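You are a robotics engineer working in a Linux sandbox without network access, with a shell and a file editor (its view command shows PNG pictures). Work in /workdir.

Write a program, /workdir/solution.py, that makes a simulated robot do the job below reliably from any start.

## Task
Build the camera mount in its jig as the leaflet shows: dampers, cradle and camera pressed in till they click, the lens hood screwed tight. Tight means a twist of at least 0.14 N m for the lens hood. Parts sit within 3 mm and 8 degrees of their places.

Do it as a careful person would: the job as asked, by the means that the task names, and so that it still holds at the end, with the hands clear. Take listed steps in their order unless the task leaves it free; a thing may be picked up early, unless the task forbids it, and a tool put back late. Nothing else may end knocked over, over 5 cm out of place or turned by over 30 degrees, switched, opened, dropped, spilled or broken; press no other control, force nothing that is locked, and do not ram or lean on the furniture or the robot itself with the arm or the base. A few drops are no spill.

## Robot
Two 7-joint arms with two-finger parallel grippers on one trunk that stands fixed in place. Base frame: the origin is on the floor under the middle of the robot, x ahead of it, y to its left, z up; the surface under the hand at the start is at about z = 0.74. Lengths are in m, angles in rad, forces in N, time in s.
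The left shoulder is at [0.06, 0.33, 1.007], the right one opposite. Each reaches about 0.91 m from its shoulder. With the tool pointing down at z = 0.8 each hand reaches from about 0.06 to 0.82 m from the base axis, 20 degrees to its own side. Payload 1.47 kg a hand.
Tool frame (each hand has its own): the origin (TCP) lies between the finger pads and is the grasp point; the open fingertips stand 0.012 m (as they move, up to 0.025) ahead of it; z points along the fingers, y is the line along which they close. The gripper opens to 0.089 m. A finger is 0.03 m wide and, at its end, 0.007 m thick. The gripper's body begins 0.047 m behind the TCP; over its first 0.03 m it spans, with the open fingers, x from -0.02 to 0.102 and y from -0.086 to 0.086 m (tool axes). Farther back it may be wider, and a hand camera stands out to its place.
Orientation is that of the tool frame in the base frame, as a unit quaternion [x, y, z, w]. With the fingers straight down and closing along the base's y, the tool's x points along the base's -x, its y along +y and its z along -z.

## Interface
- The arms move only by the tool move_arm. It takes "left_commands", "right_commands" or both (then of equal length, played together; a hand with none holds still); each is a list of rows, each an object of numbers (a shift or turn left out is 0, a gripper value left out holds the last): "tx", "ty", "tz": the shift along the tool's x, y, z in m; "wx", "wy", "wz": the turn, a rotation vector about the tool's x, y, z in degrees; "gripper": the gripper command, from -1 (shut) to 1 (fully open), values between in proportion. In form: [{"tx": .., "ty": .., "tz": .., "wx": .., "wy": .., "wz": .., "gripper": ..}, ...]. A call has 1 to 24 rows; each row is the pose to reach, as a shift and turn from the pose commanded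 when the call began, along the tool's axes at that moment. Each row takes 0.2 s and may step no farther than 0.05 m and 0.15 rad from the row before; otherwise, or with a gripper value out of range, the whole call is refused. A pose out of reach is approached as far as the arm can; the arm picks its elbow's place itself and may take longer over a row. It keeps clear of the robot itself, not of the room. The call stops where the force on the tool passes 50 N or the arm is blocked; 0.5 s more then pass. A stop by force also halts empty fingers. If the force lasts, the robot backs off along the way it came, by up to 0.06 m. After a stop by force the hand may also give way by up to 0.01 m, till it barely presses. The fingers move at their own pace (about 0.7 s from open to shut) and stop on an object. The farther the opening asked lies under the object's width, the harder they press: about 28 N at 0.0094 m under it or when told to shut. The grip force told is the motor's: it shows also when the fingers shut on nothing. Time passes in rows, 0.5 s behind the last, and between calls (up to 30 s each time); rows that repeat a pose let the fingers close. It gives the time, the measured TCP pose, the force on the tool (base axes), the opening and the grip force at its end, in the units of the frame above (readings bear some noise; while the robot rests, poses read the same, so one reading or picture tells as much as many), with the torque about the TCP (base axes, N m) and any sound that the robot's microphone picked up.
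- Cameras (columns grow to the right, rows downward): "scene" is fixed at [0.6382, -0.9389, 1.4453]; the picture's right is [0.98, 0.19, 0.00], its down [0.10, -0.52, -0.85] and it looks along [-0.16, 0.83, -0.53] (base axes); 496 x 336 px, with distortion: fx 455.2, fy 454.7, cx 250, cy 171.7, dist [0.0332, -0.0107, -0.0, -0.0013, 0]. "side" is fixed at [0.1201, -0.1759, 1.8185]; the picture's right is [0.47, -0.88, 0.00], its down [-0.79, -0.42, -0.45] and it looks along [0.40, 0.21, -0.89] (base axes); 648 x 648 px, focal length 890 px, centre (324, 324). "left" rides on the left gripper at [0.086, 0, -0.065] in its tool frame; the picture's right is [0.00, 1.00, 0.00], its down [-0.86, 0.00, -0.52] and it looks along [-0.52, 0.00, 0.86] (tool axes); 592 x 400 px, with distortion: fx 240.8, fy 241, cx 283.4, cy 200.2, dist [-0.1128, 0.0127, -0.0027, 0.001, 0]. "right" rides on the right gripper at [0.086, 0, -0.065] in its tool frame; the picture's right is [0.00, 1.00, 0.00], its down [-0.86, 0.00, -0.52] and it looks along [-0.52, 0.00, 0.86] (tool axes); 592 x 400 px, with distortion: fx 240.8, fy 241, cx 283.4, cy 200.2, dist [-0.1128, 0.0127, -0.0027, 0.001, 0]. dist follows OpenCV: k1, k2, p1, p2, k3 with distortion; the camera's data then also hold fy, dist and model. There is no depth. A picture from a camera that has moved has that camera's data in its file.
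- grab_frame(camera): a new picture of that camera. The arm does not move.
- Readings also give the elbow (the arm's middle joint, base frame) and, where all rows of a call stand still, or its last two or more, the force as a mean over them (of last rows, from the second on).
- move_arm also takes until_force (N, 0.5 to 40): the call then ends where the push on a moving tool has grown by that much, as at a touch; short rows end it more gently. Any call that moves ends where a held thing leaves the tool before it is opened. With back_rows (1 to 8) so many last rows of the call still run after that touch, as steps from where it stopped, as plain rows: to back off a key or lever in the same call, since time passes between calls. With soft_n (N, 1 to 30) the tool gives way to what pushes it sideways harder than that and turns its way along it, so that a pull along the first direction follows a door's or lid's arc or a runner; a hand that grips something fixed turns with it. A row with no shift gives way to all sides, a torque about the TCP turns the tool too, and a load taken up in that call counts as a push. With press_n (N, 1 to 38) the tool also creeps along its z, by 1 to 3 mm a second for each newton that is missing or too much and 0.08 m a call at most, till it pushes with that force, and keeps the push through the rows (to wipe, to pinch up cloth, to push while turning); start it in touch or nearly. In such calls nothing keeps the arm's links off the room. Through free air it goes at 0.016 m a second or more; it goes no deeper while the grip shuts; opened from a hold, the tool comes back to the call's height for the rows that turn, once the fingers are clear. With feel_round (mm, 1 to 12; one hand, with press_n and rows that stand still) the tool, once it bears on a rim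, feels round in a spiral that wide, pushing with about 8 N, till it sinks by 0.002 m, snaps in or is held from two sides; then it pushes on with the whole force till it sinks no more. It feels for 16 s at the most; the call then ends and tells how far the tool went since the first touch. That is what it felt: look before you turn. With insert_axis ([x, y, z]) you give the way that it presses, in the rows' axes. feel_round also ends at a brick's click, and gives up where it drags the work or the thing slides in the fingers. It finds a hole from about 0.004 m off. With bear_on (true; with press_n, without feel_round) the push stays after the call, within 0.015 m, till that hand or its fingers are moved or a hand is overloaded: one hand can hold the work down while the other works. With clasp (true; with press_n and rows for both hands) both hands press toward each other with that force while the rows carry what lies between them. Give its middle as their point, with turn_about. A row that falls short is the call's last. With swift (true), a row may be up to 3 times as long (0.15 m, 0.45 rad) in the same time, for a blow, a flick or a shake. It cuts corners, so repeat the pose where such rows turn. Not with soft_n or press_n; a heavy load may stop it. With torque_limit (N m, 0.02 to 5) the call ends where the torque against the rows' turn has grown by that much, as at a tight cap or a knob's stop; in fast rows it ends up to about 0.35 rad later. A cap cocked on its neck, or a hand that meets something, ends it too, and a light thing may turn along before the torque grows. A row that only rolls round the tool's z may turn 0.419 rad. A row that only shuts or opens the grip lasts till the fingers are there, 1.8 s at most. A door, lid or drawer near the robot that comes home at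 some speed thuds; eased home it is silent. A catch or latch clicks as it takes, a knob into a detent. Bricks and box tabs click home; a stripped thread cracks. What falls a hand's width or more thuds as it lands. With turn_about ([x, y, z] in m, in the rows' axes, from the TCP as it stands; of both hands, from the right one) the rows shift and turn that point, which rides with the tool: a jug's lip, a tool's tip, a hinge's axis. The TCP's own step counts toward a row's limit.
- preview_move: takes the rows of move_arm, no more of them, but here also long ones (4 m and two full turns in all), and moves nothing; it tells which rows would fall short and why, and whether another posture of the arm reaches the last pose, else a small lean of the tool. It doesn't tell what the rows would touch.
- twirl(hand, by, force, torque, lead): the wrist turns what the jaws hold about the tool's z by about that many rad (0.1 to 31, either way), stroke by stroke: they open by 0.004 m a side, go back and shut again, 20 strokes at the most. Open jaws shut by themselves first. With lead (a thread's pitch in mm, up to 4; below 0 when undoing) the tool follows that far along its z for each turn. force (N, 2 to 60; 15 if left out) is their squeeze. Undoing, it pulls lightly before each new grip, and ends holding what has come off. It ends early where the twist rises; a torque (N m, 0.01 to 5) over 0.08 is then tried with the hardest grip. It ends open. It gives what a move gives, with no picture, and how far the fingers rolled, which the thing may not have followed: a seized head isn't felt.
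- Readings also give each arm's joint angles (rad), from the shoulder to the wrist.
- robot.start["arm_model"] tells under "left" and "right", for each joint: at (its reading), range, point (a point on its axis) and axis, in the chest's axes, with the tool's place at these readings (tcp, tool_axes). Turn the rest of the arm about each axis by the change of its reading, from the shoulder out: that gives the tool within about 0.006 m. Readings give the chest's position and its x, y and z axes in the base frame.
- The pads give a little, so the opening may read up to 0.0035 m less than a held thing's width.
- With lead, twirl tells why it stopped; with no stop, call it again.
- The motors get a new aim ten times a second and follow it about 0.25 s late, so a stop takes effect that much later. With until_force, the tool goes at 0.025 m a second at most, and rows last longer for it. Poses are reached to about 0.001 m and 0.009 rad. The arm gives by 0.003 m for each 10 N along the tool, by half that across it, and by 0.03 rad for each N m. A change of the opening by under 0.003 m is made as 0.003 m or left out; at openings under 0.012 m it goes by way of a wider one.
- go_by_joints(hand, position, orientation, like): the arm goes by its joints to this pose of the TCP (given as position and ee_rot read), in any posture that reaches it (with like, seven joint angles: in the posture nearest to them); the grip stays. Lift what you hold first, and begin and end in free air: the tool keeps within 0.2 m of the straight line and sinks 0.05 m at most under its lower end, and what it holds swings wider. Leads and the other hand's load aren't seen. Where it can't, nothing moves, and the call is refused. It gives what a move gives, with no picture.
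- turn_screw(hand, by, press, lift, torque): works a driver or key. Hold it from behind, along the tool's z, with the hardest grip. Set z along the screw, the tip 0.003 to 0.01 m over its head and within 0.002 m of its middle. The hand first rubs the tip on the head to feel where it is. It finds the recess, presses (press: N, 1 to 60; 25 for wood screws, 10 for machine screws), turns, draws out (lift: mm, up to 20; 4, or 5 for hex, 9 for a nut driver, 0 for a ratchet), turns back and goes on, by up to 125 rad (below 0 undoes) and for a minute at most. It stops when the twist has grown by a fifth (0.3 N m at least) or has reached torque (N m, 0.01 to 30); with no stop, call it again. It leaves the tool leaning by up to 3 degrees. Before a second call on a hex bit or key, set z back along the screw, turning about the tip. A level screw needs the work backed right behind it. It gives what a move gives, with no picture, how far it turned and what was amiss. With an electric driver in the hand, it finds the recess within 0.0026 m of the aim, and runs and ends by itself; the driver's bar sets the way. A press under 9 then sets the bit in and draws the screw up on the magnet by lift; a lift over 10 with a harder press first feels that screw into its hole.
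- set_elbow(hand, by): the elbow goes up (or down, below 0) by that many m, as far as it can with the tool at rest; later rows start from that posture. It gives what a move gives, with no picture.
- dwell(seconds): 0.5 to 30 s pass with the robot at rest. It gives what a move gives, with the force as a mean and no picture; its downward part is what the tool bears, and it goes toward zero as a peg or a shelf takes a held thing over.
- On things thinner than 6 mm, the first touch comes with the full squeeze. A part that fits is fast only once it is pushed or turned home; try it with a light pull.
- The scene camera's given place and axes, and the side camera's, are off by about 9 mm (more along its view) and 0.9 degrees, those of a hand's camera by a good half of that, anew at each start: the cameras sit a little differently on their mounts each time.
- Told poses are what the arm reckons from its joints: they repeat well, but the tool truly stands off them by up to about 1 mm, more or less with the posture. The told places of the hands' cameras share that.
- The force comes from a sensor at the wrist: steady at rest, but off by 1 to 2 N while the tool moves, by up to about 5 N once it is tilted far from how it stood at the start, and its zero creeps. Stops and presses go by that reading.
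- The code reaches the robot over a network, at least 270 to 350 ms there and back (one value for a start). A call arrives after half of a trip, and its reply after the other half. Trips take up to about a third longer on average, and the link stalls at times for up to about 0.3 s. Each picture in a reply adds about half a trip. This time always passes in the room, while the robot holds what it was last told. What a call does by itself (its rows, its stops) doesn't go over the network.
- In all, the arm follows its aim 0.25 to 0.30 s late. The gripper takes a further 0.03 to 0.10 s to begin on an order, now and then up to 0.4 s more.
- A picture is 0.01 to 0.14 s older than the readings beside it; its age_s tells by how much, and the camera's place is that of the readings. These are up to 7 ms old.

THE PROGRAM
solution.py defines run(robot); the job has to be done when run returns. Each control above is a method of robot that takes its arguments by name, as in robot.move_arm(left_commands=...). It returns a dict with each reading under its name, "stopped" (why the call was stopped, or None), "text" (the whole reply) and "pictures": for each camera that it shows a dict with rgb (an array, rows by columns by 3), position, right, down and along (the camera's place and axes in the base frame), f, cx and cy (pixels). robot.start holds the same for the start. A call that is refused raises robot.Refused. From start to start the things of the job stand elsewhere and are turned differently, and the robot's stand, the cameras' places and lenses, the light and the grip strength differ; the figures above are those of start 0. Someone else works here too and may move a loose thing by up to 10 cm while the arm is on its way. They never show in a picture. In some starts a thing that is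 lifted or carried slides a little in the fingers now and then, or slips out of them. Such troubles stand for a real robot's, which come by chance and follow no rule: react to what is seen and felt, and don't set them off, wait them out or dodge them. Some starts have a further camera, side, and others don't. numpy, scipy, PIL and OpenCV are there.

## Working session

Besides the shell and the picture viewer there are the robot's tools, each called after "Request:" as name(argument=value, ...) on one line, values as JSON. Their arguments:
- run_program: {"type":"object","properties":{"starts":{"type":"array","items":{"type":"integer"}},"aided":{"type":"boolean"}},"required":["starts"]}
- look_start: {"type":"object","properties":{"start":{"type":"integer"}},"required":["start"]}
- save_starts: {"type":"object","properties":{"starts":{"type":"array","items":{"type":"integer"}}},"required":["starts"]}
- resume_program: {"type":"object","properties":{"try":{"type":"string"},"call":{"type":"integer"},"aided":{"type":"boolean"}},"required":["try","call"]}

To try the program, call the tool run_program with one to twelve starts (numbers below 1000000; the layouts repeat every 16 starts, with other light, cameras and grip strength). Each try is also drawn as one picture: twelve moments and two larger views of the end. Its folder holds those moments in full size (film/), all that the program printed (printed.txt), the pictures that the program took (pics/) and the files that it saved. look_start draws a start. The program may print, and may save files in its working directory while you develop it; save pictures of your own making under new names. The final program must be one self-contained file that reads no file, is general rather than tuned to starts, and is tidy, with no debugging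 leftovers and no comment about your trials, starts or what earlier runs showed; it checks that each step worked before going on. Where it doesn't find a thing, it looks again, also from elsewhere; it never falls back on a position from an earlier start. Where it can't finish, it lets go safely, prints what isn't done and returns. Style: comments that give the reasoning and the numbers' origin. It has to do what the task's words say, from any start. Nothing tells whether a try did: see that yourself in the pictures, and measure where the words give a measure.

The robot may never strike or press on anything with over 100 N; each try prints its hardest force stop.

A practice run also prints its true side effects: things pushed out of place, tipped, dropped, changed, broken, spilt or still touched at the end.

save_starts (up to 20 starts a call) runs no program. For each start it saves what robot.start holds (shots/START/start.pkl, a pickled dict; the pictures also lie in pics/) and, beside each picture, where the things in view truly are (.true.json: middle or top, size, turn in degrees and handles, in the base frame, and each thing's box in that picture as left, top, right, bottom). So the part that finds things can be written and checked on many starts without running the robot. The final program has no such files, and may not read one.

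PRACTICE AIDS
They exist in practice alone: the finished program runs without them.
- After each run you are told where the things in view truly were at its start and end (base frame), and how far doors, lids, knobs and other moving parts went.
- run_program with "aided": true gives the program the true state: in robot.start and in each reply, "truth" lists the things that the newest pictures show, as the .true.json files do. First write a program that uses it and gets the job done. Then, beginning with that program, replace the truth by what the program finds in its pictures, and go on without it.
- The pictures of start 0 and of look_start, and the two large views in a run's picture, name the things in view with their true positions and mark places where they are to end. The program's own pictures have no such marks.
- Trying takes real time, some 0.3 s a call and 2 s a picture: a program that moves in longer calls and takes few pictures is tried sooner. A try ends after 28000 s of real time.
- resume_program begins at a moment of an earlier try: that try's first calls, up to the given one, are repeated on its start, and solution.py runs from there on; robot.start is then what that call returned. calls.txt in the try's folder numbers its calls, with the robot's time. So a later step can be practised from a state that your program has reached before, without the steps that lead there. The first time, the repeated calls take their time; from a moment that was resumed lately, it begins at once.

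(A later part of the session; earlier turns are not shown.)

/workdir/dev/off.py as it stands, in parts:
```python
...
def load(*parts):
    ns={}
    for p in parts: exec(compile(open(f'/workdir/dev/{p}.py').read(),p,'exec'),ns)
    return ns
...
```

```bash
cd /workdir; cat dev/off.py dev/collect1.py dev/probe2.py
```

```text
# offline helpers: load the parts of the solution as one namespace
import pickle,glob,numpy as np
def load(*parts):
    ns={}
    for p in parts: exec(compile(open(f'/workdir/dev/{p}.py').read(),p,'exec'),ns)
    return ns
class FakeRobot:
    def __init__(s,n=0): s.start=pickle.load(open(f'/workdir/shots/{n}/start.pkl','rb'))
import cv2
_a=np.radians(31.13); NOM=np.array([[0,-np.cos(_a),-np.sin(_a),0.0862],[1,0,0,0],[0,-np.sin(_a),np.cos(_a),-0.0651],[0,0,0,1]])
class FakeArm:
    def __init__(s,name): s.name=name; s.mount=NOM.copy(); s.table_colour=None
def logs(pat='/workdir/runs/01[123]_start*/log.pkl'):
    return sorted(glob.glob(pat),key=lambda f:int(f.split('start')[1].split('/')[0]))
def read(f,View):
    d=pickle.load(open(f,'rb')); arms={h:FakeArm(h) for h in('left','right')}; V=[]
    for e in d['log']:
        a=arms[e['cam']]; a.tool=e['tool']; a.gap=e['gap']; p=dict(e['pic']); p['rgb']=cv2.imdecode(p['rgb'],1)
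        v=View(p,a); v.tag=e['tag']; v.truth=e['truth']; v.raw=p['rgb']; V.append(v)
    return d['things'],arms,V
def save(img,path='/tmp/a.png'): cv2.imwrite(path,np.clip(img,0,255).astype(np.uint8)[...,::-1] if img.ndim==3 else np.clip(img,0,255).astype(np.uint8))
def tile(ims,cols):
    h=max(i.shape[0] for i in ims);w=max(i.shape[1] for i in ims);rows=(len(ims)+cols-1)//cols
    M=np.zeros((rows*h,cols*w,3),np.uint8)
    for k,i in enumerate(ims):
        i=np.clip(i,0,255).astype(np.uint8)
        if i.ndim==2:i=np.dstack([i]*3)
        M[k//cols*h:k//cols*h+i.shape[0],k%cols*w:k%cols*w+i.shape[1]]=i
    return M
class Plot:
    def __init__(s,xl,yl,title='',n=560,grid=(.2,.2)):
        s.xl,s.yl,s.n=xl,yl,n; s.im=np.full((n,n,3),255,np.uint8)
        for x in np.arange(np.ceil(xl[0]/grid[0])*grid[0],xl[1],grid[0]):
            u=int(s.uv(x,0)[0]); s.im[:,u.__index__()%n]=225; cv2.putText(s.im,f'{x:.2g}' if abs(x)>1e-9 else '0',(u,n-3),0,.3,(0,0,0))
        for y in np.arange(np.ceil(yl[0]/grid[1])*grid[1],yl[1],grid[1]):
            v=int(s.uv(0,y)[1]); s.im[v%n]=225; cv2.putText(s.im,f'{y:.2g}' if abs(y)>1e-9 else '0',(0,v),0,.3,(0,0,0))
        cv2.putText(s.im,title,(40,14),0,.45,(0,0,0))
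    def uv(s,x,y): return (np.asarray(x)-s.xl[0])/(s.xl[1]-s.xl[0])*s.n,(s.yl[1]-np.asarray(y))/(s.yl[1]-s.yl[0])*s.n
    def pts(s,x,y,c):
        u,v=s.uv(x,y); ok=(u>=0)&(u<s.n)&(v>=0)&(v<s.n); c=np.asarray(c)
        s.im[v[ok].astype(int),u[ok].astype(int)]=c[ok] if c.ndim==2 else c
def overlay(v,layers,T,scale=5,half=45,centre=None,col=(255,255,0)):
    u=np.round(v.project(T[:3,3] if centre is None else centre))
    im=cv2.resize(cv2.getRectSubPix(v.raw,(2*half+1,2*half+1),tuple(map(float,u))),None,fx=scale,fy=scale,interpolation=cv2.INTER_CUBIC)
    ap=lambda p:p@T[:3,:3].T+T[:3,3]
    for name,pieces,hiding in layers:
        P,px,n=v.outline([ap(p) for p in pieces],[ap(p) for p in hiding])
        for q in (px-u+half+0.5)*scale-0.5: cv2.circle(im,tuple(np.round(q).astype(int).tolist()),1,col,-1)
    return im
import pickle
class View:
    def __init__(s,pic,arm): s.pic=pic
def look_pose(target,yaw,pitch,dist,row,side=0):
    R=attitude(yaw,pitch); a=np.radians(31.13)+np.arctan((row-200)/241)
    p=np.array([0.086,-side,-0.065])+dist*np.array([-np.sin(a),0,np.cos(a)])
    return pose(target-R@p,R)
def cam_pose(p,yaw,pitch):
    R=attitude(yaw,pitch); return pose(np.array(p)-R@[0.086,0,-0.065],R)
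def run(robot):
    A={h:Arm(robot,h) for h in SIDE}; log=[]; seen={}
    def park(a): return pose((0.42,a.side*0.66,1.08),attitude(180+a.side*40))
    def snap(a,tag):
        a.rest(); r=robot.grab_frame(camera=a.name); pic=dict(r['pictures'][a.name])
        pic['rgb']=cv2.imencode('.png',pic['rgb'])[1]
        log.append(dict(tag=tag,cam=a.name,pic=pic,tool=a.tool,gap=a.gap,q=a.joints,truth=r.get('truth')))
        note(r['truth'])
    def note(truth):
        for t in truth: seen[(t['name'],)+tuple(np.round(t['centre'],2))]=t
    note(robot.start['truth'])
    for a in A.values():
        a.by_joints(park(a))
        if a.reply['stopped']: print('park',a.reply['stopped'])
    for a in A.values():
        s=a.side; a.reply=robot.dwell(seconds=0.5)
        for p,pitch in (((0.56,s*0.30,1.17),30),((0.56,s*0.06,1.17),34)):
            a.line(cam_pose(p,180,pitch)); snap(a,'survey')
        a.line(park(a))
    things=list(seen.values()); get=lambda n:[t for t in things if t['name']==n]
    P=np.array(get('hanger plate')[0]['centre'])+[0,0,0.002]
    L=(get('mount leaflet')+[dict(centre=[P[0]+0.27,P[1],0.873],yaw=-90.0,guess=1)])[0]; print('leaflet',L['centre'],L['yaw'],'plate',P)
    ly=np.radians(L['yaw']+90); n=np.array([np.cos(ly),np.sin(ly),0])
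    def ok(a,G):
        if a.posture(G) is None: return False
        pts=apply(G,[[0,.06,.02],[0,-.06,.02],[.115,.025,-.06],[.115,-.025,-.06],[0,.09,-.06],[0,-.09,-.06],[-.05,0,-.15],[.11,0,-.16]])
        if pts[:,2].min()<0.803: return False
        d=(pts-L['centre'])@n+0.0965-0.25*(pts[:,2]-0.74); w=abs((pts-L['centre'])@np.cross(UP,n))
        return bool(((d<-0.025)|(w>(0.4 if 'guess' in L else 0.26))).all())
    def go(a,G):
        now=a.tool
        far=abs(a.turn_between(now,a.joints[6],G))>30 or np.linalg.norm(now[:3,3]-G[:3,3])>0.13
        if far and max(now[0,3],G[0,3])>0.6:
            def back(T):
                T=T.copy(); T[0,3]=min(T[0,3],0.58); T[2,3]=max(T[2,3],0.9); return T
            a.line(back(now)); a.line(back(G))
        a.line(G)
    for a in A.values():
        s=a.side; a.reply=robot.dwell(seconds=0.5); b=a.bearing(pose(P))
        try:
            for turn,opts in ((-125,((0,.22,120),(-15,.2,120))),(-70,((20,.18,170),)),(0,((30,.2,170),)),(60,((-5,.2,150),)),(125,((15,.19,190),(0,.2,190)))):
                for less in (0,20,40):
                    G=next((G for G in (look_pose(P,180+b+s*(turn-np.sign(turn)*less),*o) for o in opts+((10,.2,170),(20,.2,170),(30,.21,170),(35,.23,130))) if ok(a,G)),None)
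                    if G is not None: break
                if G is None: print('no calib',a.name,turn); continue
                go(a,G); snap(a,'calib')
            for t in things:
                if t['name'] not in('rubber damper','camera cradle','mapping camera','lens hood') or (t['centre'][1]>0)!=(s>0): continue
                c=np.array(t['centre']); b=a.bearing(pose(c)); done=False
                for pitch,row in ((12,150),(25,150),(35,130)):
                    for turn in (0,-30,30,-60,60,-90,90):
                        Gs=[look_pose(c,180+b+turn,pitch,0.18,row,d) for d in(-0.06,0.06)]
                        if all(ok(a,G) for G in Gs):
                            for G in Gs: go(a,G); snap(a,('close',t['name'],tuple(c)))
                            done=True; break
                    if done: break
                if not done: print('no close',t['name'],c)
            go(a,park(a))
        except Setback as e: print('ERR',e); break
    pickle.dump(dict(log=log,things=things,model=robot.start['arm_model']),open('log.pkl','wb')); print('t',a.reply['time_s'],len(log))
np.set_printoptions(suppress=True,precision=4,linewidth=200)
def run(robot):
    A={h:Arm(robot,h) for h in SIDE}; a=A['left']
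    def park(a): return pose((0.42,a.side*0.66,1.08),attitude(180+a.side*40))
    for b in A.values(): b.by_joints(park(b))
    a.rest()
    def truth(near):
        r=robot.grab_frame(camera='left'); D=[t for t in r['truth'] if t['name']=='rubber damper']
        if D: t=min(D,key=lambda t:np.linalg.norm(np.array(t['centre'])-near)); print('   truth',t['centre'],t['tilt'],t['foot_top_z'])
    def st(tag): print(tag,a.tool[:3,3],'F',a.force,'gap',a.gap,a.read('grip_force'),a.reply.get('heard'),a.reply['stopped'])
    for src,hole,pitch in (((0.529,0.206),(0.561,0.133),0),((0.655,0.236),(0.599,0.133),15)):
        R=attitude(200,pitch); c=np.array([0,0,fingertip(0.007)-0.0005])
        lift=0.0065*np.sin(np.radians(pitch))
        G=lambda xy,z:pose(np.r_[xy,z+lift]-R@c,R)
        a.line(G(src,0.83)); a.grip(0.026); a.line(G(src,0.79),0.02); a.settle(G(src,0.7685)); st('down')
        a.grip(0); a.rest(); st('shut'); truth(np.r_[src,.76])
        a.line(G(src,0.835),0.02); a.line(G(hole,0.835)); a.line(G(hole,0.80),0.02); a.settle(G(hole,0.797)); st('over'); truth(np.r_[hole,.79])
        f0=a.force
        for i in range(22):
            n=len(a.sounds); d=a.force-f0
            a.nudge(np.array([0,0,-0.002 if d[2]<2 else -0.0015])+np.r_[d[:2],0]*0.00025); 
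            print('  ',(a.tool[:3,3]-G(hole,0.785)[:3,3])*1e3,a.force-f0,a.gap,a.reply.get('heard'))
            if len(a.sounds)>n or (a.force-f0)[2]>27: break
        a.nudge(np.array([0,0,0.008])); st('relaxed')
        a.grip(0.02); a.line(G(hole,0.84),0.02); a.rest(); truth(np.r_[hole,.78])
```

View /workdir/start0/pics/000_scene.png

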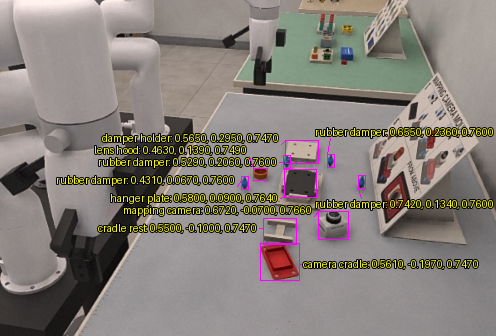

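View /workdir/start0/pics/000_side.png

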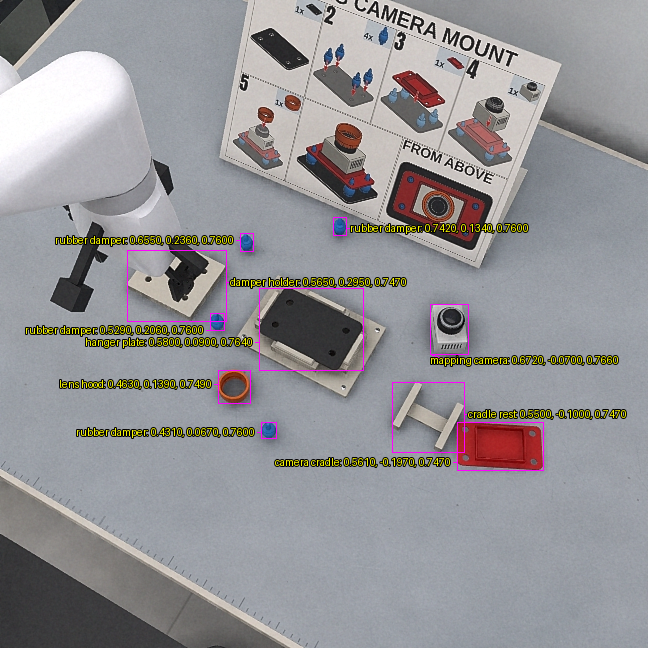

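```bash
cd /workdir; cat summ.py mont.py; python3 - <<'E'
import json,glob,pickle,numpy as np
for n in range(16):
    seen={}
    for f in sorted(glob.glob(f'shots/{n}/pics/*.true.json')+glob.glob(f'shots/{n}/*.true.json')):
        d=json.load(open(f))
        d=d if isinstance(d,list) else d.get('things',d)
        for t in d:
            c=t.get('centre') or t.get('top')
            seen[(t['name'],)+tuple(np.round(c,2))]=t
    print('L',n,' | '.join(f"{t['name'].split()[-1][:6]} {t['centre'][0]:.3f},{t['centre'][1]:.3f},{t['centre'][2]:.3f} y{t.get('yaw',0):.0f} t{t.get('tilt',0):.0f}" for k,t in sorted(seen.items()) if 'centre' in t))
E
```

```text
import json,glob,pickle,sys
for s in sys.argv[1:]:
    T={}
    for f in glob.glob(f'shots/{s}/pics/*.true.json'):
        for t in json.load(open(f))['things']:
            T[(t['name'],tuple(t['centre']))]=t
    d=pickle.load(open(f'shots/{s}/start.pkl','rb'))
    print('==',s,list(d['pictures']),d['left_position'],d['right_position'],d['left_ee_rot'],d['right_ee_rot'],d['chest position'])
    for k in sorted(T):
        t=T[k]; print('  ',t['name'],t['centre'],t['size'],t['yaw'],t['tilt'],t['foot_top_z'],{a:b for a,b in t.items() if a not in('name','centre','size','yaw','tilt','foot_top_z','box')})
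import sys
from PIL import Image, ImageDraw
def mont(files,out,cols=3,scale=1.0,crop=None,labels=None):
    ims=[Image.open(f).convert('RGB') for f in files]
    if crop: ims=[i.crop(crop) for i in ims]
    ims=[i.resize((int(i.width*scale),int(i.height*scale)),Image.LANCZOS) for i in ims]
    w=max(i.width for i in ims);h=max(i.height for i in ims)
    rows=(len(ims)+cols-1)//cols
    M=Image.new('RGB',(w*cols,h*rows))
    d=ImageDraw.Draw(M)
    for k,i in enumerate(ims):
        M.paste(i,((k%cols)*w,(k//cols)*h))
        d.text(((k%cols)*w+3,(k//cols)*h+3),(labels[k] if labels else files[k][-34:]),fill=(255,255,0))
    M.save(out)
if __name__=='__main__':
    import argparse
    p=argparse.ArgumentParser();p.add_argument('f',nargs='+');p.add_argument('-c',type=int,default=3);p.add_argument('-s',type=float,default=1);p.add_argument('-o',default='/tmp/a.png');p.add_argument('-r',default=None)
    a=p.parse_args();mont(a.f,a.o,a.c,a.s,tuple(map(int,a.r.split(','))) if a.r else None)
L 0 cradle 0.561,-0.197,0.747 y-65 t0 | rest 0.550,-0.100,0.747 y-90 t0 | holder 0.565,0.295,0.747 y-90 t0 | plate 0.580,0.090,0.764 y-90 t0 | hood 0.463,0.139,0.749 y-135 t0 | camera 0.672,-0.070,0.766 y32 t0 | damper 0.431,0.067,0.760 y152 t0 | damper 0.529,0.206,0.760 y10 t0 | damper 0.655,0.236,0.760 y63 t0 | damper 0.742,0.134,0.760 y13 t0
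L 1 cradle 0.411,-0.064,0.747 y31 t0 | rest 0.550,-0.100,0.747 y-90 t0 | holder 0.565,0.295,0.747 y-90 t0 | plate 0.580,0.090,0.764 y-90 t0 | hood 0.442,0.082,0.749 y-61 t0 | camera 0.635,-0.043,0.766 y118 t0 | damper 0.367,0.210,0.760 y-129 t0 | damper 0.469,0.148,0.760 y90 t0 | damper 0.668,0.106,0.760 y142 t0 | damper 0.706,0.193,0.760 y47 t0
L 2 cradle 0.617,-0.188,0.760 y-148 t15 | rest 0.600,-0.150,0.747 y-90 t0 | holder 0.615,0.245,0.747 y-90 t0 | plate 0.630,0.040,0.764 y-90 t0 | hood 0.528,-0.048,0.749 y111 t0 | camera 0.843,-0.160,0.766 y-70 t0 | damper 0.457,0.084,0.760 y-9 t0 | damper 0.703,-0.071,0.760 y-146 t0 | damper 0.716,0.241,0.760 y75 t0 | damper 0.724,0.305,0.760 y10 t0
L 3 cradle 0.543,-0.256,0.760 y-158 t0 | rest 0.565,-0.287,0.747 y-85 t0 | holder 0.565,0.095,0.747 y-90 t0 | plate 0.580,-0.110,0.764 y-90 t0 | hood 0.676,-0.269,0.749 y30 t0 | camera 0.695,-0.176,0.766 y28 t0 | damper 0.467,-0.041,0.760 y-52 t0 | damper 0.558,0.197,0.760 y61 t0 | damper 0.667,0.042,0.760 y-12 t0 | damper 0.701,-0.109,0.760 y90 t0
L 4 cradle 0.655,-0.262,0.747 y99 t0 | rest 0.600,-0.100,0.747 y-90 t0 | plate 0.630,0.090,0.764 y-90 t0 | hood 0.728,0.083,0.749 y7 t0 | camera 0.801,-0.187,0.766 y159 t0 | damper 0.440,0.162,0.760 y83 t0 | damper 0.524,0.126,0.760 y-16 t0 | damper 0.743,0.300,0.760 y115 t0 | damper 0.759,0.397,0.760 y-15 t0
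L 5 cradle 0.497,0.006,0.747 y25 t0 | rest 0.600,-0.250,0.747 y-90 t0 | holder 0.615,0.145,0.747 y-90 t0 | plate 0.630,-0.060,0.764 y-90 t0 | hood 0.771,-0.003,0.749 y-31 t0 | camera 0.685,-0.252,0.766 y-40 t0 | damper 0.550,-0.184,0.760 y9 t0 | damper 0.657,-0.180,0.760 y-96 t0 | damper 0.707,0.200,0.760 y80 t0 | damper 0.734,-0.183,0.760 y153 t0
L 6 cradle 0.523,-0.215,0.760 y-119 t0 | rest 0.550,-0.200,0.747 y-90 t0 | holder 0.565,0.195,0.747 y-90 t0 | plate 0.580,-0.010,0.764 y-90 t0 | hood 0.659,0.245,0.749 y-28 t0 | camera 0.699,-0.093,0.766 y-78 t0 | damper 0.468,-0.002,0.760 y-107 t0 | damper 0.490,0.066,0.760 y98 t0 | damper 0.653,0.114,0.760 y-87 t0 | damper 0.697,0.168,0.760 y-37 t0
L 7 cradle 0.581,-0.157,0.756 y-36 t9 | rest 0.633,-0.195,0.747 y-106 t0 | plate 0.680,0.040,0.764 y-90 t0 | hood 0.675,0.374,0.749 y-59 t0 | camera 0.777,-0.197,0.766 y-82 t0 | damper 0.508,0.150,0.760 y32 t0 | damper 0.550,0.105,0.760 y72 t0 | damper 0.560,0.150,0.760 y-98 t0 | damper 0.729,-0.101,0.760 y-68 t0
L 8 cradle 0.450,-0.124,0.747 y-151 t0 | rest 0.600,-0.300,0.747 y-90 t0 | holder 0.615,0.095,0.747 y-90 t0 | plate 0.630,-0.110,0.764 y-90 t0 | hood 0.494,0.102,0.749 y-147 t0 | camera 0.702,-0.360,0.766 y149 t0 | damper 0.725,-0.085,0.760 y39 t0 | damper 0.730,-0.195,0.760 y-127 t0 | damper 0.736,-0.131,0.760 y73 t0 | damper 0.749,-0.026,0.760 y48 t0
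L 9 cradle 0.443,-0.103,0.747 y88 t0 | rest 0.550,-0.150,0.747 y-90 t0 | plate 0.580,0.040,0.764 y-90 t0 | hood 0.664,-0.098,0.749 y-68 t0 | camera 0.645,-0.247,0.766 y151 t0 | damper 0.471,0.097,0.760 y-6 t0 | damper 0.604,-0.071,0.760 y-150 t0 | damper 0.672,0.130,0.760 y136 t0 | damper 0.686,0.087,0.760 y-129 t0
L 10 cradle 0.553,-0.224,0.757 y-142 t10 | holder 0.565,0.195,0.747 y-90 t0 | plate 0.580,-0.010,0.764 y-90 t0 | hood 0.696,0.147,0.749 y-144 t0 | camera 0.674,-0.311,0.766 y149 t0 | damper 0.437,0.008,0.760 y154 t0 | damper 0.440,0.231,0.760 y-40 t0 | damper 0.471,0.074,0.760 y-103 t0 | damper 0.483,-0.080,0.760 y-59 t0
L 11 cradle 0.393,-0.169,0.747 y-82 t0 | rest 0.550,-0.250,0.747 y-90 t0 | holder 0.565,0.145,0.747 y-90 t0 | plate 0.580,-0.060,0.764 y-90 t0 | hood 0.408,-0.038,0.749 y-47 t0 | camera 0.693,-0.025,0.766 y176 t0 | damper 0.389,0.090,0.760 y135 t0 | damper 0.492,-0.065,0.749 y79 t90 | damper 0.692,0.105,0.760 y-175 t0 | damper 0.744,-0.143,0.760 y-12 t0
L 12 cradle 0.687,-0.240,0.747 y-3 t0 | holder 0.601,0.133,0.747 y-118 t0 | plate 0.580,-0.060,0.764 y-90 t0 | hood 0.485,0.032,0.749 y-63 t0 | camera 0.675,-0.386,0.766 y16 t0 | damper 0.441,-0.038,0.760 y40 t0 | damper 0.491,0.304,0.760 y43 t0 | damper 0.666,0.096,0.749 y-119 t90 | damper 0.723,0.010,0.760 y128 t0
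L 13 cradle 0.496,0.088,0.747 y-172 t0 | rest 0.600,-0.150,0.747 y-90 t0 | holder 0.615,0.245,0.747 y-90 t0 | plate 0.630,0.040,0.764 y-90 t0 | hood 0.519,-0.031,0.749 y-127 t0 | camera 0.752,-0.061,0.766 y-106 t0 | damper 0.674,0.358,0.760 y-33 t0 | damper 0.690,0.198,0.760 y-4 t0 | damper 0.737,0.011,0.760 y64 t0 | damper 0.756,0.139,0.760 y-135 t0
L 14 cradle 0.685,-0.226,0.747 y3 t0 | rest 0.550,-0.150,0.747 y-90 t0 | holder 0.430,0.127,0.747 y-87 t0 | plate 0.580,0.040,0.764 y-90 t0 | hood 0.631,-0.089,0.749 y-7 t0 | camera 0.688,0.123,0.766 y-113 t0 | damper 0.404,0.205,0.749 y179 t90 | damper 0.511,0.282,0.760 y165 t0 | damper 0.567,0.315,0.760 y-29 t0 | damper 0.687,0.363,0.760 y-121 t0
L 15 cradle 0.491,-0.225,0.747 y77 t0 | rest 0.600,-0.150,0.747 y-90 t0 | holder 0.615,0.245,0.747 y-90 t0 | plate 0.630,0.040,0.764 y-90 t0 | hood 0.724,0.212,0.749 y87 t0 | camera 0.733,0.018,0.766 y35 t0 | damper 0.454,0.057,0.760 y124 t0 | damper 0.446,0.120,0.760 y-3 t0 | damper 0.616,0.156,0.760 y136 t0 | damper 0.653,0.330,0.760 y67 t0
```

```bash
cd /workdir; ls runs | tr '\n' ' '; cat runs/014*/printed.txt | head -50; grep -h -i "twirl\|felt\|feel\|stopped" runs/00*/printed.txt | cut -c1-330 | sort | uniq | head -40
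```

```text
002_start11 004_start0 005_start0 006_start0 007_start0 008_start0 009_start0 010_start16 011_start0 011_start2 012_start106 012_start123 012_start140 012_start158 012_start168 012_start189 012_start35 012_start52 012_start69 012_start87 013_start189 013_start52 013_start69 013_start87 014_start0 down [0.529  0.2056 0.7921] F [ 0.07 -0.01 -0.01] gap 0.0255 0.1 None None
shut [0.529  0.2057 0.7921] F [0.03 0.   0.  ] gap 0.0067 27.0 None None
   truth [0.529, 0.206, 0.76] 0 [0.74, 0.78]
over [0.5611 0.1327 0.8209] F [-0.06  0.03  0.07] gap 0.0067 27.7 None None
   truth [0.561, 0.133, 0.789] 1 [0.769, 0.809]
   [ 0.2    -0.4     9.4757] [-0.1  -0.02 -0.04] 0.0067 None
   [ 0.1    -0.4     7.4757] [-0.09  0.09 -0.02] 0.0067 None
   [ 0.2    -0.3     5.4757] [-0.03  0.16  0.18] 0.0073 None
   [-0.5    -0.4     3.4757] [0.32 0.26 0.08] 0.0073 None
   [-0.3    -0.9     2.1757] [-0.06  0.29  0.98] 0.0073 None
   [-0.1    -1.      2.0757] [-1.09  0.7   4.07] 0.0073 None
   [ 0.1    -0.8     2.0757] [-1.55  0.11  5.61] 0.0073 None
   [ 0.1    -0.8     1.9757] [-1.57  0.6   8.39] 0.0073 None
   [ 0.2    -0.8     1.9757] [-2.3   0.94 10.2 ] 0.0073 None
   [ 0.2    -0.9     1.8757] [-2.47  1.51 13.03] 0.0073 None
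   [ 0.2    -0.8     1.7757] [-2.61  0.82 14.34] 0.0073 None
   [-0.2    -0.3     0.6757] [-3.29  1.46 16.2 ] 0.0073 snap
relaxed [0.5604 0.1331 0.8099] F [ 2.56 -1.44  1.62] gap 0.0073 28.0 None None
   truth [0.561, 0.133, 0.778] 0 [0.758, 0.798]
down [0.6494 0.2335 0.7937] F [-0.66  0.1  -0.33] gap 0.026 0.0 None None
shut [0.6494 0.2334 0.7936] F [-0.66  0.06 -0.32] gap 0.0067 28.2 None None
   truth [0.655, 0.236, 0.76] 1 [0.74, 0.78]
over [0.5929 0.1311 0.822 ] F [-0.44  0.03 -0.34] gap 0.0073 27.6 None None
   truth [0.599, 0.133, 0.788] 1 [0.768, 0.809]
   [-0.1084  0.3444  9.9188] [ 0.08  0.03 -0.08] 0.0073 None
   [0.1916 0.1444 8.0188] [ 0.14  0.05 -0.04] 0.0073 None
   [-0.3084  0.6444  6.3188] [ 0.66 -0.48  0.21] 0.0073 None
   [-0.5084  0.5444  3.8188] [ 0.21 -0.16  0.1 ] 0.0073 None
   [-0.3084  0.4444  2.8188] [-0.14  0.21  2.02] 0.0073 None
   [-0.2084  0.3444  2.7188] [-0.59  0.5   4.25] 0.0073 None
   [0.0916 0.3444 2.7188] [-0.84  0.59  6.73] 0.0073 None
   [0.0916 0.2444 2.7188] [-0.71  0.37  7.93] 0.0073 None
   [0.1916 0.2444 2.6188] [-2.    0.97 10.76] 0.0073 None
   [0.0916 0.1444 2.6188] [-1.71  1.46 12.26] 0.0073 None
   [0.0916 0.2444 2.5188] [-1.93  0.86 13.3 ] 0.0073 None
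   [-0.1084  0.5444  1.5188] [-3.66  1.71 15.47] 0.0073 snap
relaxed [0.5928 0.1316 0.8116] F [ 3.45 -1.74  1.1 ] gap 0.0073 28.1 None None
   truth [0.598, 0.133, 0.778] 0 [0.758, 0.798]
chest axes: [[1.0, -0.0001, 0.0], [0.0001, 1.0, -0.0001], [0.0, 0.0001, 1.0]] ['stopped', 'text', 'time_s', 'left_position', 'left_ee_rot', 'left_wrist_force', 'left_torque', 'left_finger_gap', 'left_grip_force', 'left_joint angles', 'left_elbow', 'right_position', 'right_ee_rot', 'right_wrist_force', 'right_torque', 'right_fing
feel t 83.9 [0.5995, 0.1333, 0.7935] [-0.001, 1.0, -0.002, -0.002] F [-0.2, 0.1, 1.0] T [-0.06, -0.04, 0.01] gap 0.0179 27.7 stop stopped in row 3 (left hand): it sank and bears again, or is held from two sides; the commanded pose is now the measured one {'the left tool went since the first touch': [-0.0021, -0.0004, -0.0066], '
stopped in row 3 (left hand): it sank and bears again, or is held from two sides; the commanded pose is now the measured one
stopped: the twist at the wrist rose to the torque asked for
taken ['stopped', 'text', 'taken', 'truth', 'pictures'] 1.289276361465454
touch 0.019 t 14.0 [0.3794, 0.1995, 0.7651] [-0.174, 0.985, 0.0, 0.0] F [0.0, -0.2, 0.6] T [-0.04, -0.02, 0.01] gap 0.0193 0.0 stop stopped in row 1 (left hand): the force on the tool passed its limit at 50 N (the readings are from after the stop); the commanded pose is now the measured one {'stops so far': '1, the hardest at 50
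touch 0.04 t 10.2 [0.3807, 0.2004, 0.7641] [-0.174, 0.985, 0.0, 0.0] F [0.5, 0.2, 1.2] T [-0.03, -0.04, -0.01] gap 0.0403 0.0 stop stopped in row 1 (left hand): the force on the tool changed by as much as was asked; the commanded pose now lies on the row's line, as far along as the tool got {}
touch 0.0888 t 6.1 [0.3804, 0.1994, 0.7525] [-0.17, 0.985, 0.0, 0.0] F [0.0, 0.2, 0.3] T [-0.02, -0.02, 0.0] gap 0.0888 0.1 stop stopped in row 1 (left hand): the force on the tool changed by as much as was asked; the commanded pose now lies on the row's line, as far along as the tool got {}
twirl t 298.1 [0.58, 0.0901, 0.8654] [-0.253, 0.967, 0.002, 0.0] F [-0.1, 0.4, 0.3] T [-0.08, -0.03, 0.01] gap 0.0608 0.0 stop  {'fingers rolled': 1.571, 'strokes': 2} [-0.1, 0.29, 0.43]
twirl t 312.6 [0.5802, 0.0899, 0.8654] [0.005, 1.0, 0.001, 0.0] F [-0.1, 0.3, 0.6] T [-0.07, -0.02, -0.01] gap 0.0608 0.0 stop  {'fingers rolled': 1.571, 'strokes': 2} [-0.08, 0.28, 0.48]
twirl t 334.4 [0.5802, 0.0901, 0.8651] [-0.255, 0.967, -0.002, 0.001] F [-0.1, 0.5, 0.5] T [-0.09, -0.03, 0.01] gap 0.0608 0.0 stop  {'fingers rolled': 1.571, 'strokes': 2} [-0.04, 0.46, 0.54]
twirl t 349.5 [0.5796, 0.0899, 0.865] [0.003, 1.0, -0.002, 0.0] F [-0.1, 0.5, 0.7] T [-0.09, -0.02, 0.0] gap 0.0608 0.1 stop  {'fingers rolled': 1.571, 'strokes': 2} [0.08, 0.56, 0.62]
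twirl t 371.3 [0.5795, 0.09, 0.8652] [-0.256, 0.967, -0.002, -0.001] F [0.1, 0.6, 0.5] T [-0.09, 0.0, -0.01] gap 0.0608 0.1 stop  {'fingers rolled': 1.571, 'strokes': 2} [-0.02, 0.55, 0.49]
twirl t 386.1 [0.5794, 0.0899, 0.8649] [0.004, 1.0, -0.004, -0.002] F [-0.2, 0.5, 0.6] T [-0.09, -0.04, 0.01] gap 0.0608 0.0 stop  {'fingers rolled': 1.571, 'strokes': 2} [-0.17, 0.63, 0.49]
twirl t 400.5 [0.5799, 0.0896, 0.8645] [0.262, 0.965, -0.005, -0.002] F [-0.1, 0.7, 0.5] T [-0.11, -0.02, 0.01] gap 0.0608 0.0 stop  {'fingers rolled': 1.571, 'strokes': 2} [-0.17, 0.95, 0.53]
twirl t 422.3 [0.58, 0.0899, 0.8647] [0.003, 1.0, -0.001, -0.003] F [0.1, 0.7, 0.4] T [-0.12, 0.02, 0.01] gap 0.0608 0.1 stop  {'fingers rolled': 1.571, 'strokes': 2} [0.06, 0.68, 0.37]
twirl t 436.8 [0.5807, 0.0897, 0.8646] [0.262, 0.965, 0.002, -0.002] F [0.0, 0.8, 0.4] T [-0.13, -0.01, 0.0] gap 0.0608 0.0 stop  {'fingers rolled': 1.571, 'strokes': 2} [0.17, 0.65, 0.32]
twirl t 458.6 [0.5802, 0.09, 0.8644] [0.003, 1.0, 0.004, -0.005] F [0.2, 0.6, 0.5] T [-0.1, 0.02, 0.02] gap 0.0608 0.0 stop  {'fingers rolled': 1.571, 'strokes': 2} [0.16, 0.61, 0.36]
twirl t 473.1 [0.5807, 0.0899, 0.8644] [0.26, 0.965, 0.006, -0.005] F [0.1, 0.7, 0.4] T [-0.1, 0.01, 0.01] gap 0.0608 0.1 stop  {'fingers rolled': 1.571, 'strokes': 2} [0.05, 0.67, 0.35]
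twirl t 502.2 [0.5805, 0.0898, 0.8641] [-0.017, 1.0, 0.011, -0.002] F [-0.1, 0.8, 0.4] T [-0.12, -0.03, 0.01] gap 0.0608 0.2 stop rist rose to the torque asked for {'fingers rolled': 1.082, 'strokes': 3} [-0.04, 0.79, 0.41]
{'stopped': None, 'text': 'right hand would fall short: row 1, 2 (row 1: the arm is stretched; short by 0.021 m and 0.0 rad; no clear posture reaches the last pose from here)', 'right hand would fall short': 'row 1, 2 (row 1: the arm is stretched; short by 0.021 m and 0.0 rad; no clear posture reaches the last pose from here)', 
```

```bash
cd /workdir; grep -h -i "^feel" -A2 runs/00*/printed.txt | cut -c1-900; grep -h "^twirl" runs/00*/printed.txt | tail -1; tail -25 runs/009*/printed.txt | cut -c1-420; cat runs/009*/calls.txt | tail -12 | cut -c1-250; grep -h "chest axes" runs/00*/printed.txt | head -1 | cut -c1-900
```

```text
feel t 83.9 [0.5995, 0.1333, 0.7935] [-0.001, 1.0, -0.002, -0.002] F [-0.2, 0.1, 1.0] T [-0.06, -0.04, 0.01] gap 0.0179 27.7 stop stopped in row 3 (left hand): it sank and bears again, or is held from two sides; the commanded pose is now the measured one {'the left tool went since the first touch': [-0.0021, -0.0004, -0.0066], 'heard': 'snap', 'stops so far': '1, the hardest at 50 N'}
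time_s: 83.9
left_position: [0.5995, 0.1333, 0.7935]
twirl t 502.2 [0.5805, 0.0898, 0.8641] [-0.017, 1.0, 0.011, -0.002] F [-0.1, 0.8, 0.4] T [-0.12, -0.03, 0.01] gap 0.0608 0.2 stop rist rose to the torque asked for {'fingers rolled': 1.082, 'strokes': 3} [-0.04, 0.79, 0.41]
grip t 506.6 [0.5805, 0.0899, 0.8645] [-0.421, 0.907, 0.013, 0.003] F [0.1, 0.8, 0.4] T [-0.12, 0.01, 0.01] gap 0.0409 27.6 stop  {} [0.06, 0.79, 0.45]
0 [-0.11, -0.01, 0.03] [0.2, 0.5, 0.4] -131.08 None None
1 [-0.1, 0.0, 0.14] [0.0, 0.6, 0.3] -131.85 None None
2 [-0.07, 0.0, 0.25] [0.1, 0.2, 0.4] -132.47 None None
3 [-0.12, -0.03, 0.35] [0.2, 0.5, 0.2] -133.7 None None
4 [-0.15, -0.05, 0.33] [0.6, 1.1, 0.3] -134.62 None None
5 [-0.1, -0.02, 0.33] [0.2, 0.6, 0.4] -135.6 None None
6 [-0.17, -0.05, 0.38] [0.6, 1.0, 0.4] -136.42 None None
7 [-0.08, -0.07, 0.37] [1.3, 2.8, 0.5] -137.3 None None
8 [-0.1, -0.05, 0.44] [-0.5, 0.9, 0.6] -138.17 None None
9 [-0.1, -0.13, 0.46] [0.3, 0.6, 0.6] -139.51 None None
10 [-0.15, -0.08, 0.19] [0.6, 0.9, 0.5] -140.75 pop None
    {'name': 'rubber damper', 'centre': [0.56, 0.047, 0.778], 'yaw': 62.0, 'tilt': 0, 'foot_top_z': [0.758, 0.798]}
    {'name': 'rubber damper', 'centre': [0.562, 0.133, 0.778], 'yaw': 151.0, 'tilt': 0, 'foot_top_z': [0.758, 0.798]}
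    {'name': 'rubber damper', 'centre': [0.598, 0.047, 0.778], 'yaw': 14.0, 'tilt': 0, 'foot_top_z': [0.758, 0.798]}
    {'name': 'camera cradle', 'centre': [0.58, 0.09, 0.792], 'yaw': -91.0, 'tilt': 0, 'foot_top_z': [0.785, 0.798]}
    {'name': 'mapping camera', 'centre': [0.58, 0.09, 0.814], 'yaw': 88.0, 'tilt': 0, 'foot_top_z': [0.788, 0.84]}
    {'name': 'lens hood', 'centre': [0.58, 0.09, 0.844], 'yaw': -137.0, 'tilt': 0, 'foot_top_z': [0.835, 0.853]}
    {'name': 'hanger plate', 'centre': [0.58, 0.09, 0.764], 'yaw': -91.0, 'tilt': 0, 'foot_top_z': [0.762, 0.766]}
    {'name': 'cradle rest', 'centre': [0.55, -0.1, 0.747], 'yaw': -90.0, 'tilt': 0, 'foot_top_z': [0.74, 0.754]}
    {'name': 'damper holder', 'centre': [0.565, 0.295, 0.747], 'yaw': -90.0, 'tilt': 0, 'foot_top_z': [0.74, 0.754]}
    {'name': 'mount leaflet', 'centre': [0.874, 0.148, 0.873], 'yaw': -88.0, 'tilt': 0, 'foot_top_z': [0.74, 1.005]}
219 508.1 s move_arm
220 509.5 s move_arm
221 510.9 s move_arm
222 512.4 s move_arm
223 513.8 s move_arm
224 515.2 s move_arm
225 516.7 s move_arm
226 518.1 s move_arm
227 519.5 s move_arm
228 521.0 s move_arm
229 522.4 s move_arm
230 522.7 s grab_frame
chest axes: [[1.0, -0.0001, 0.0], [0.0001, 1.0, -0.0001], [0.0, 0.0001, 1.0]] ['stopped', 'text', 'time_s', 'left_position', 'left_ee_rot', 'left_wrist_force', 'left_torque', 'left_finger_gap', 'left_grip_force', 'left_joint angles', 'left_elbow', 'right_position', 'right_ee_rot', 'right_wrist_force', 'right_torque', 'right_finger_gap', 'right_grip_force', 'right_joint angles', 'right_elbow', "left joints allow a turn about the tool's z of", 'chest position', 'chest axes', 'truth', 'pictures'] [] 0.6626403331756592
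```

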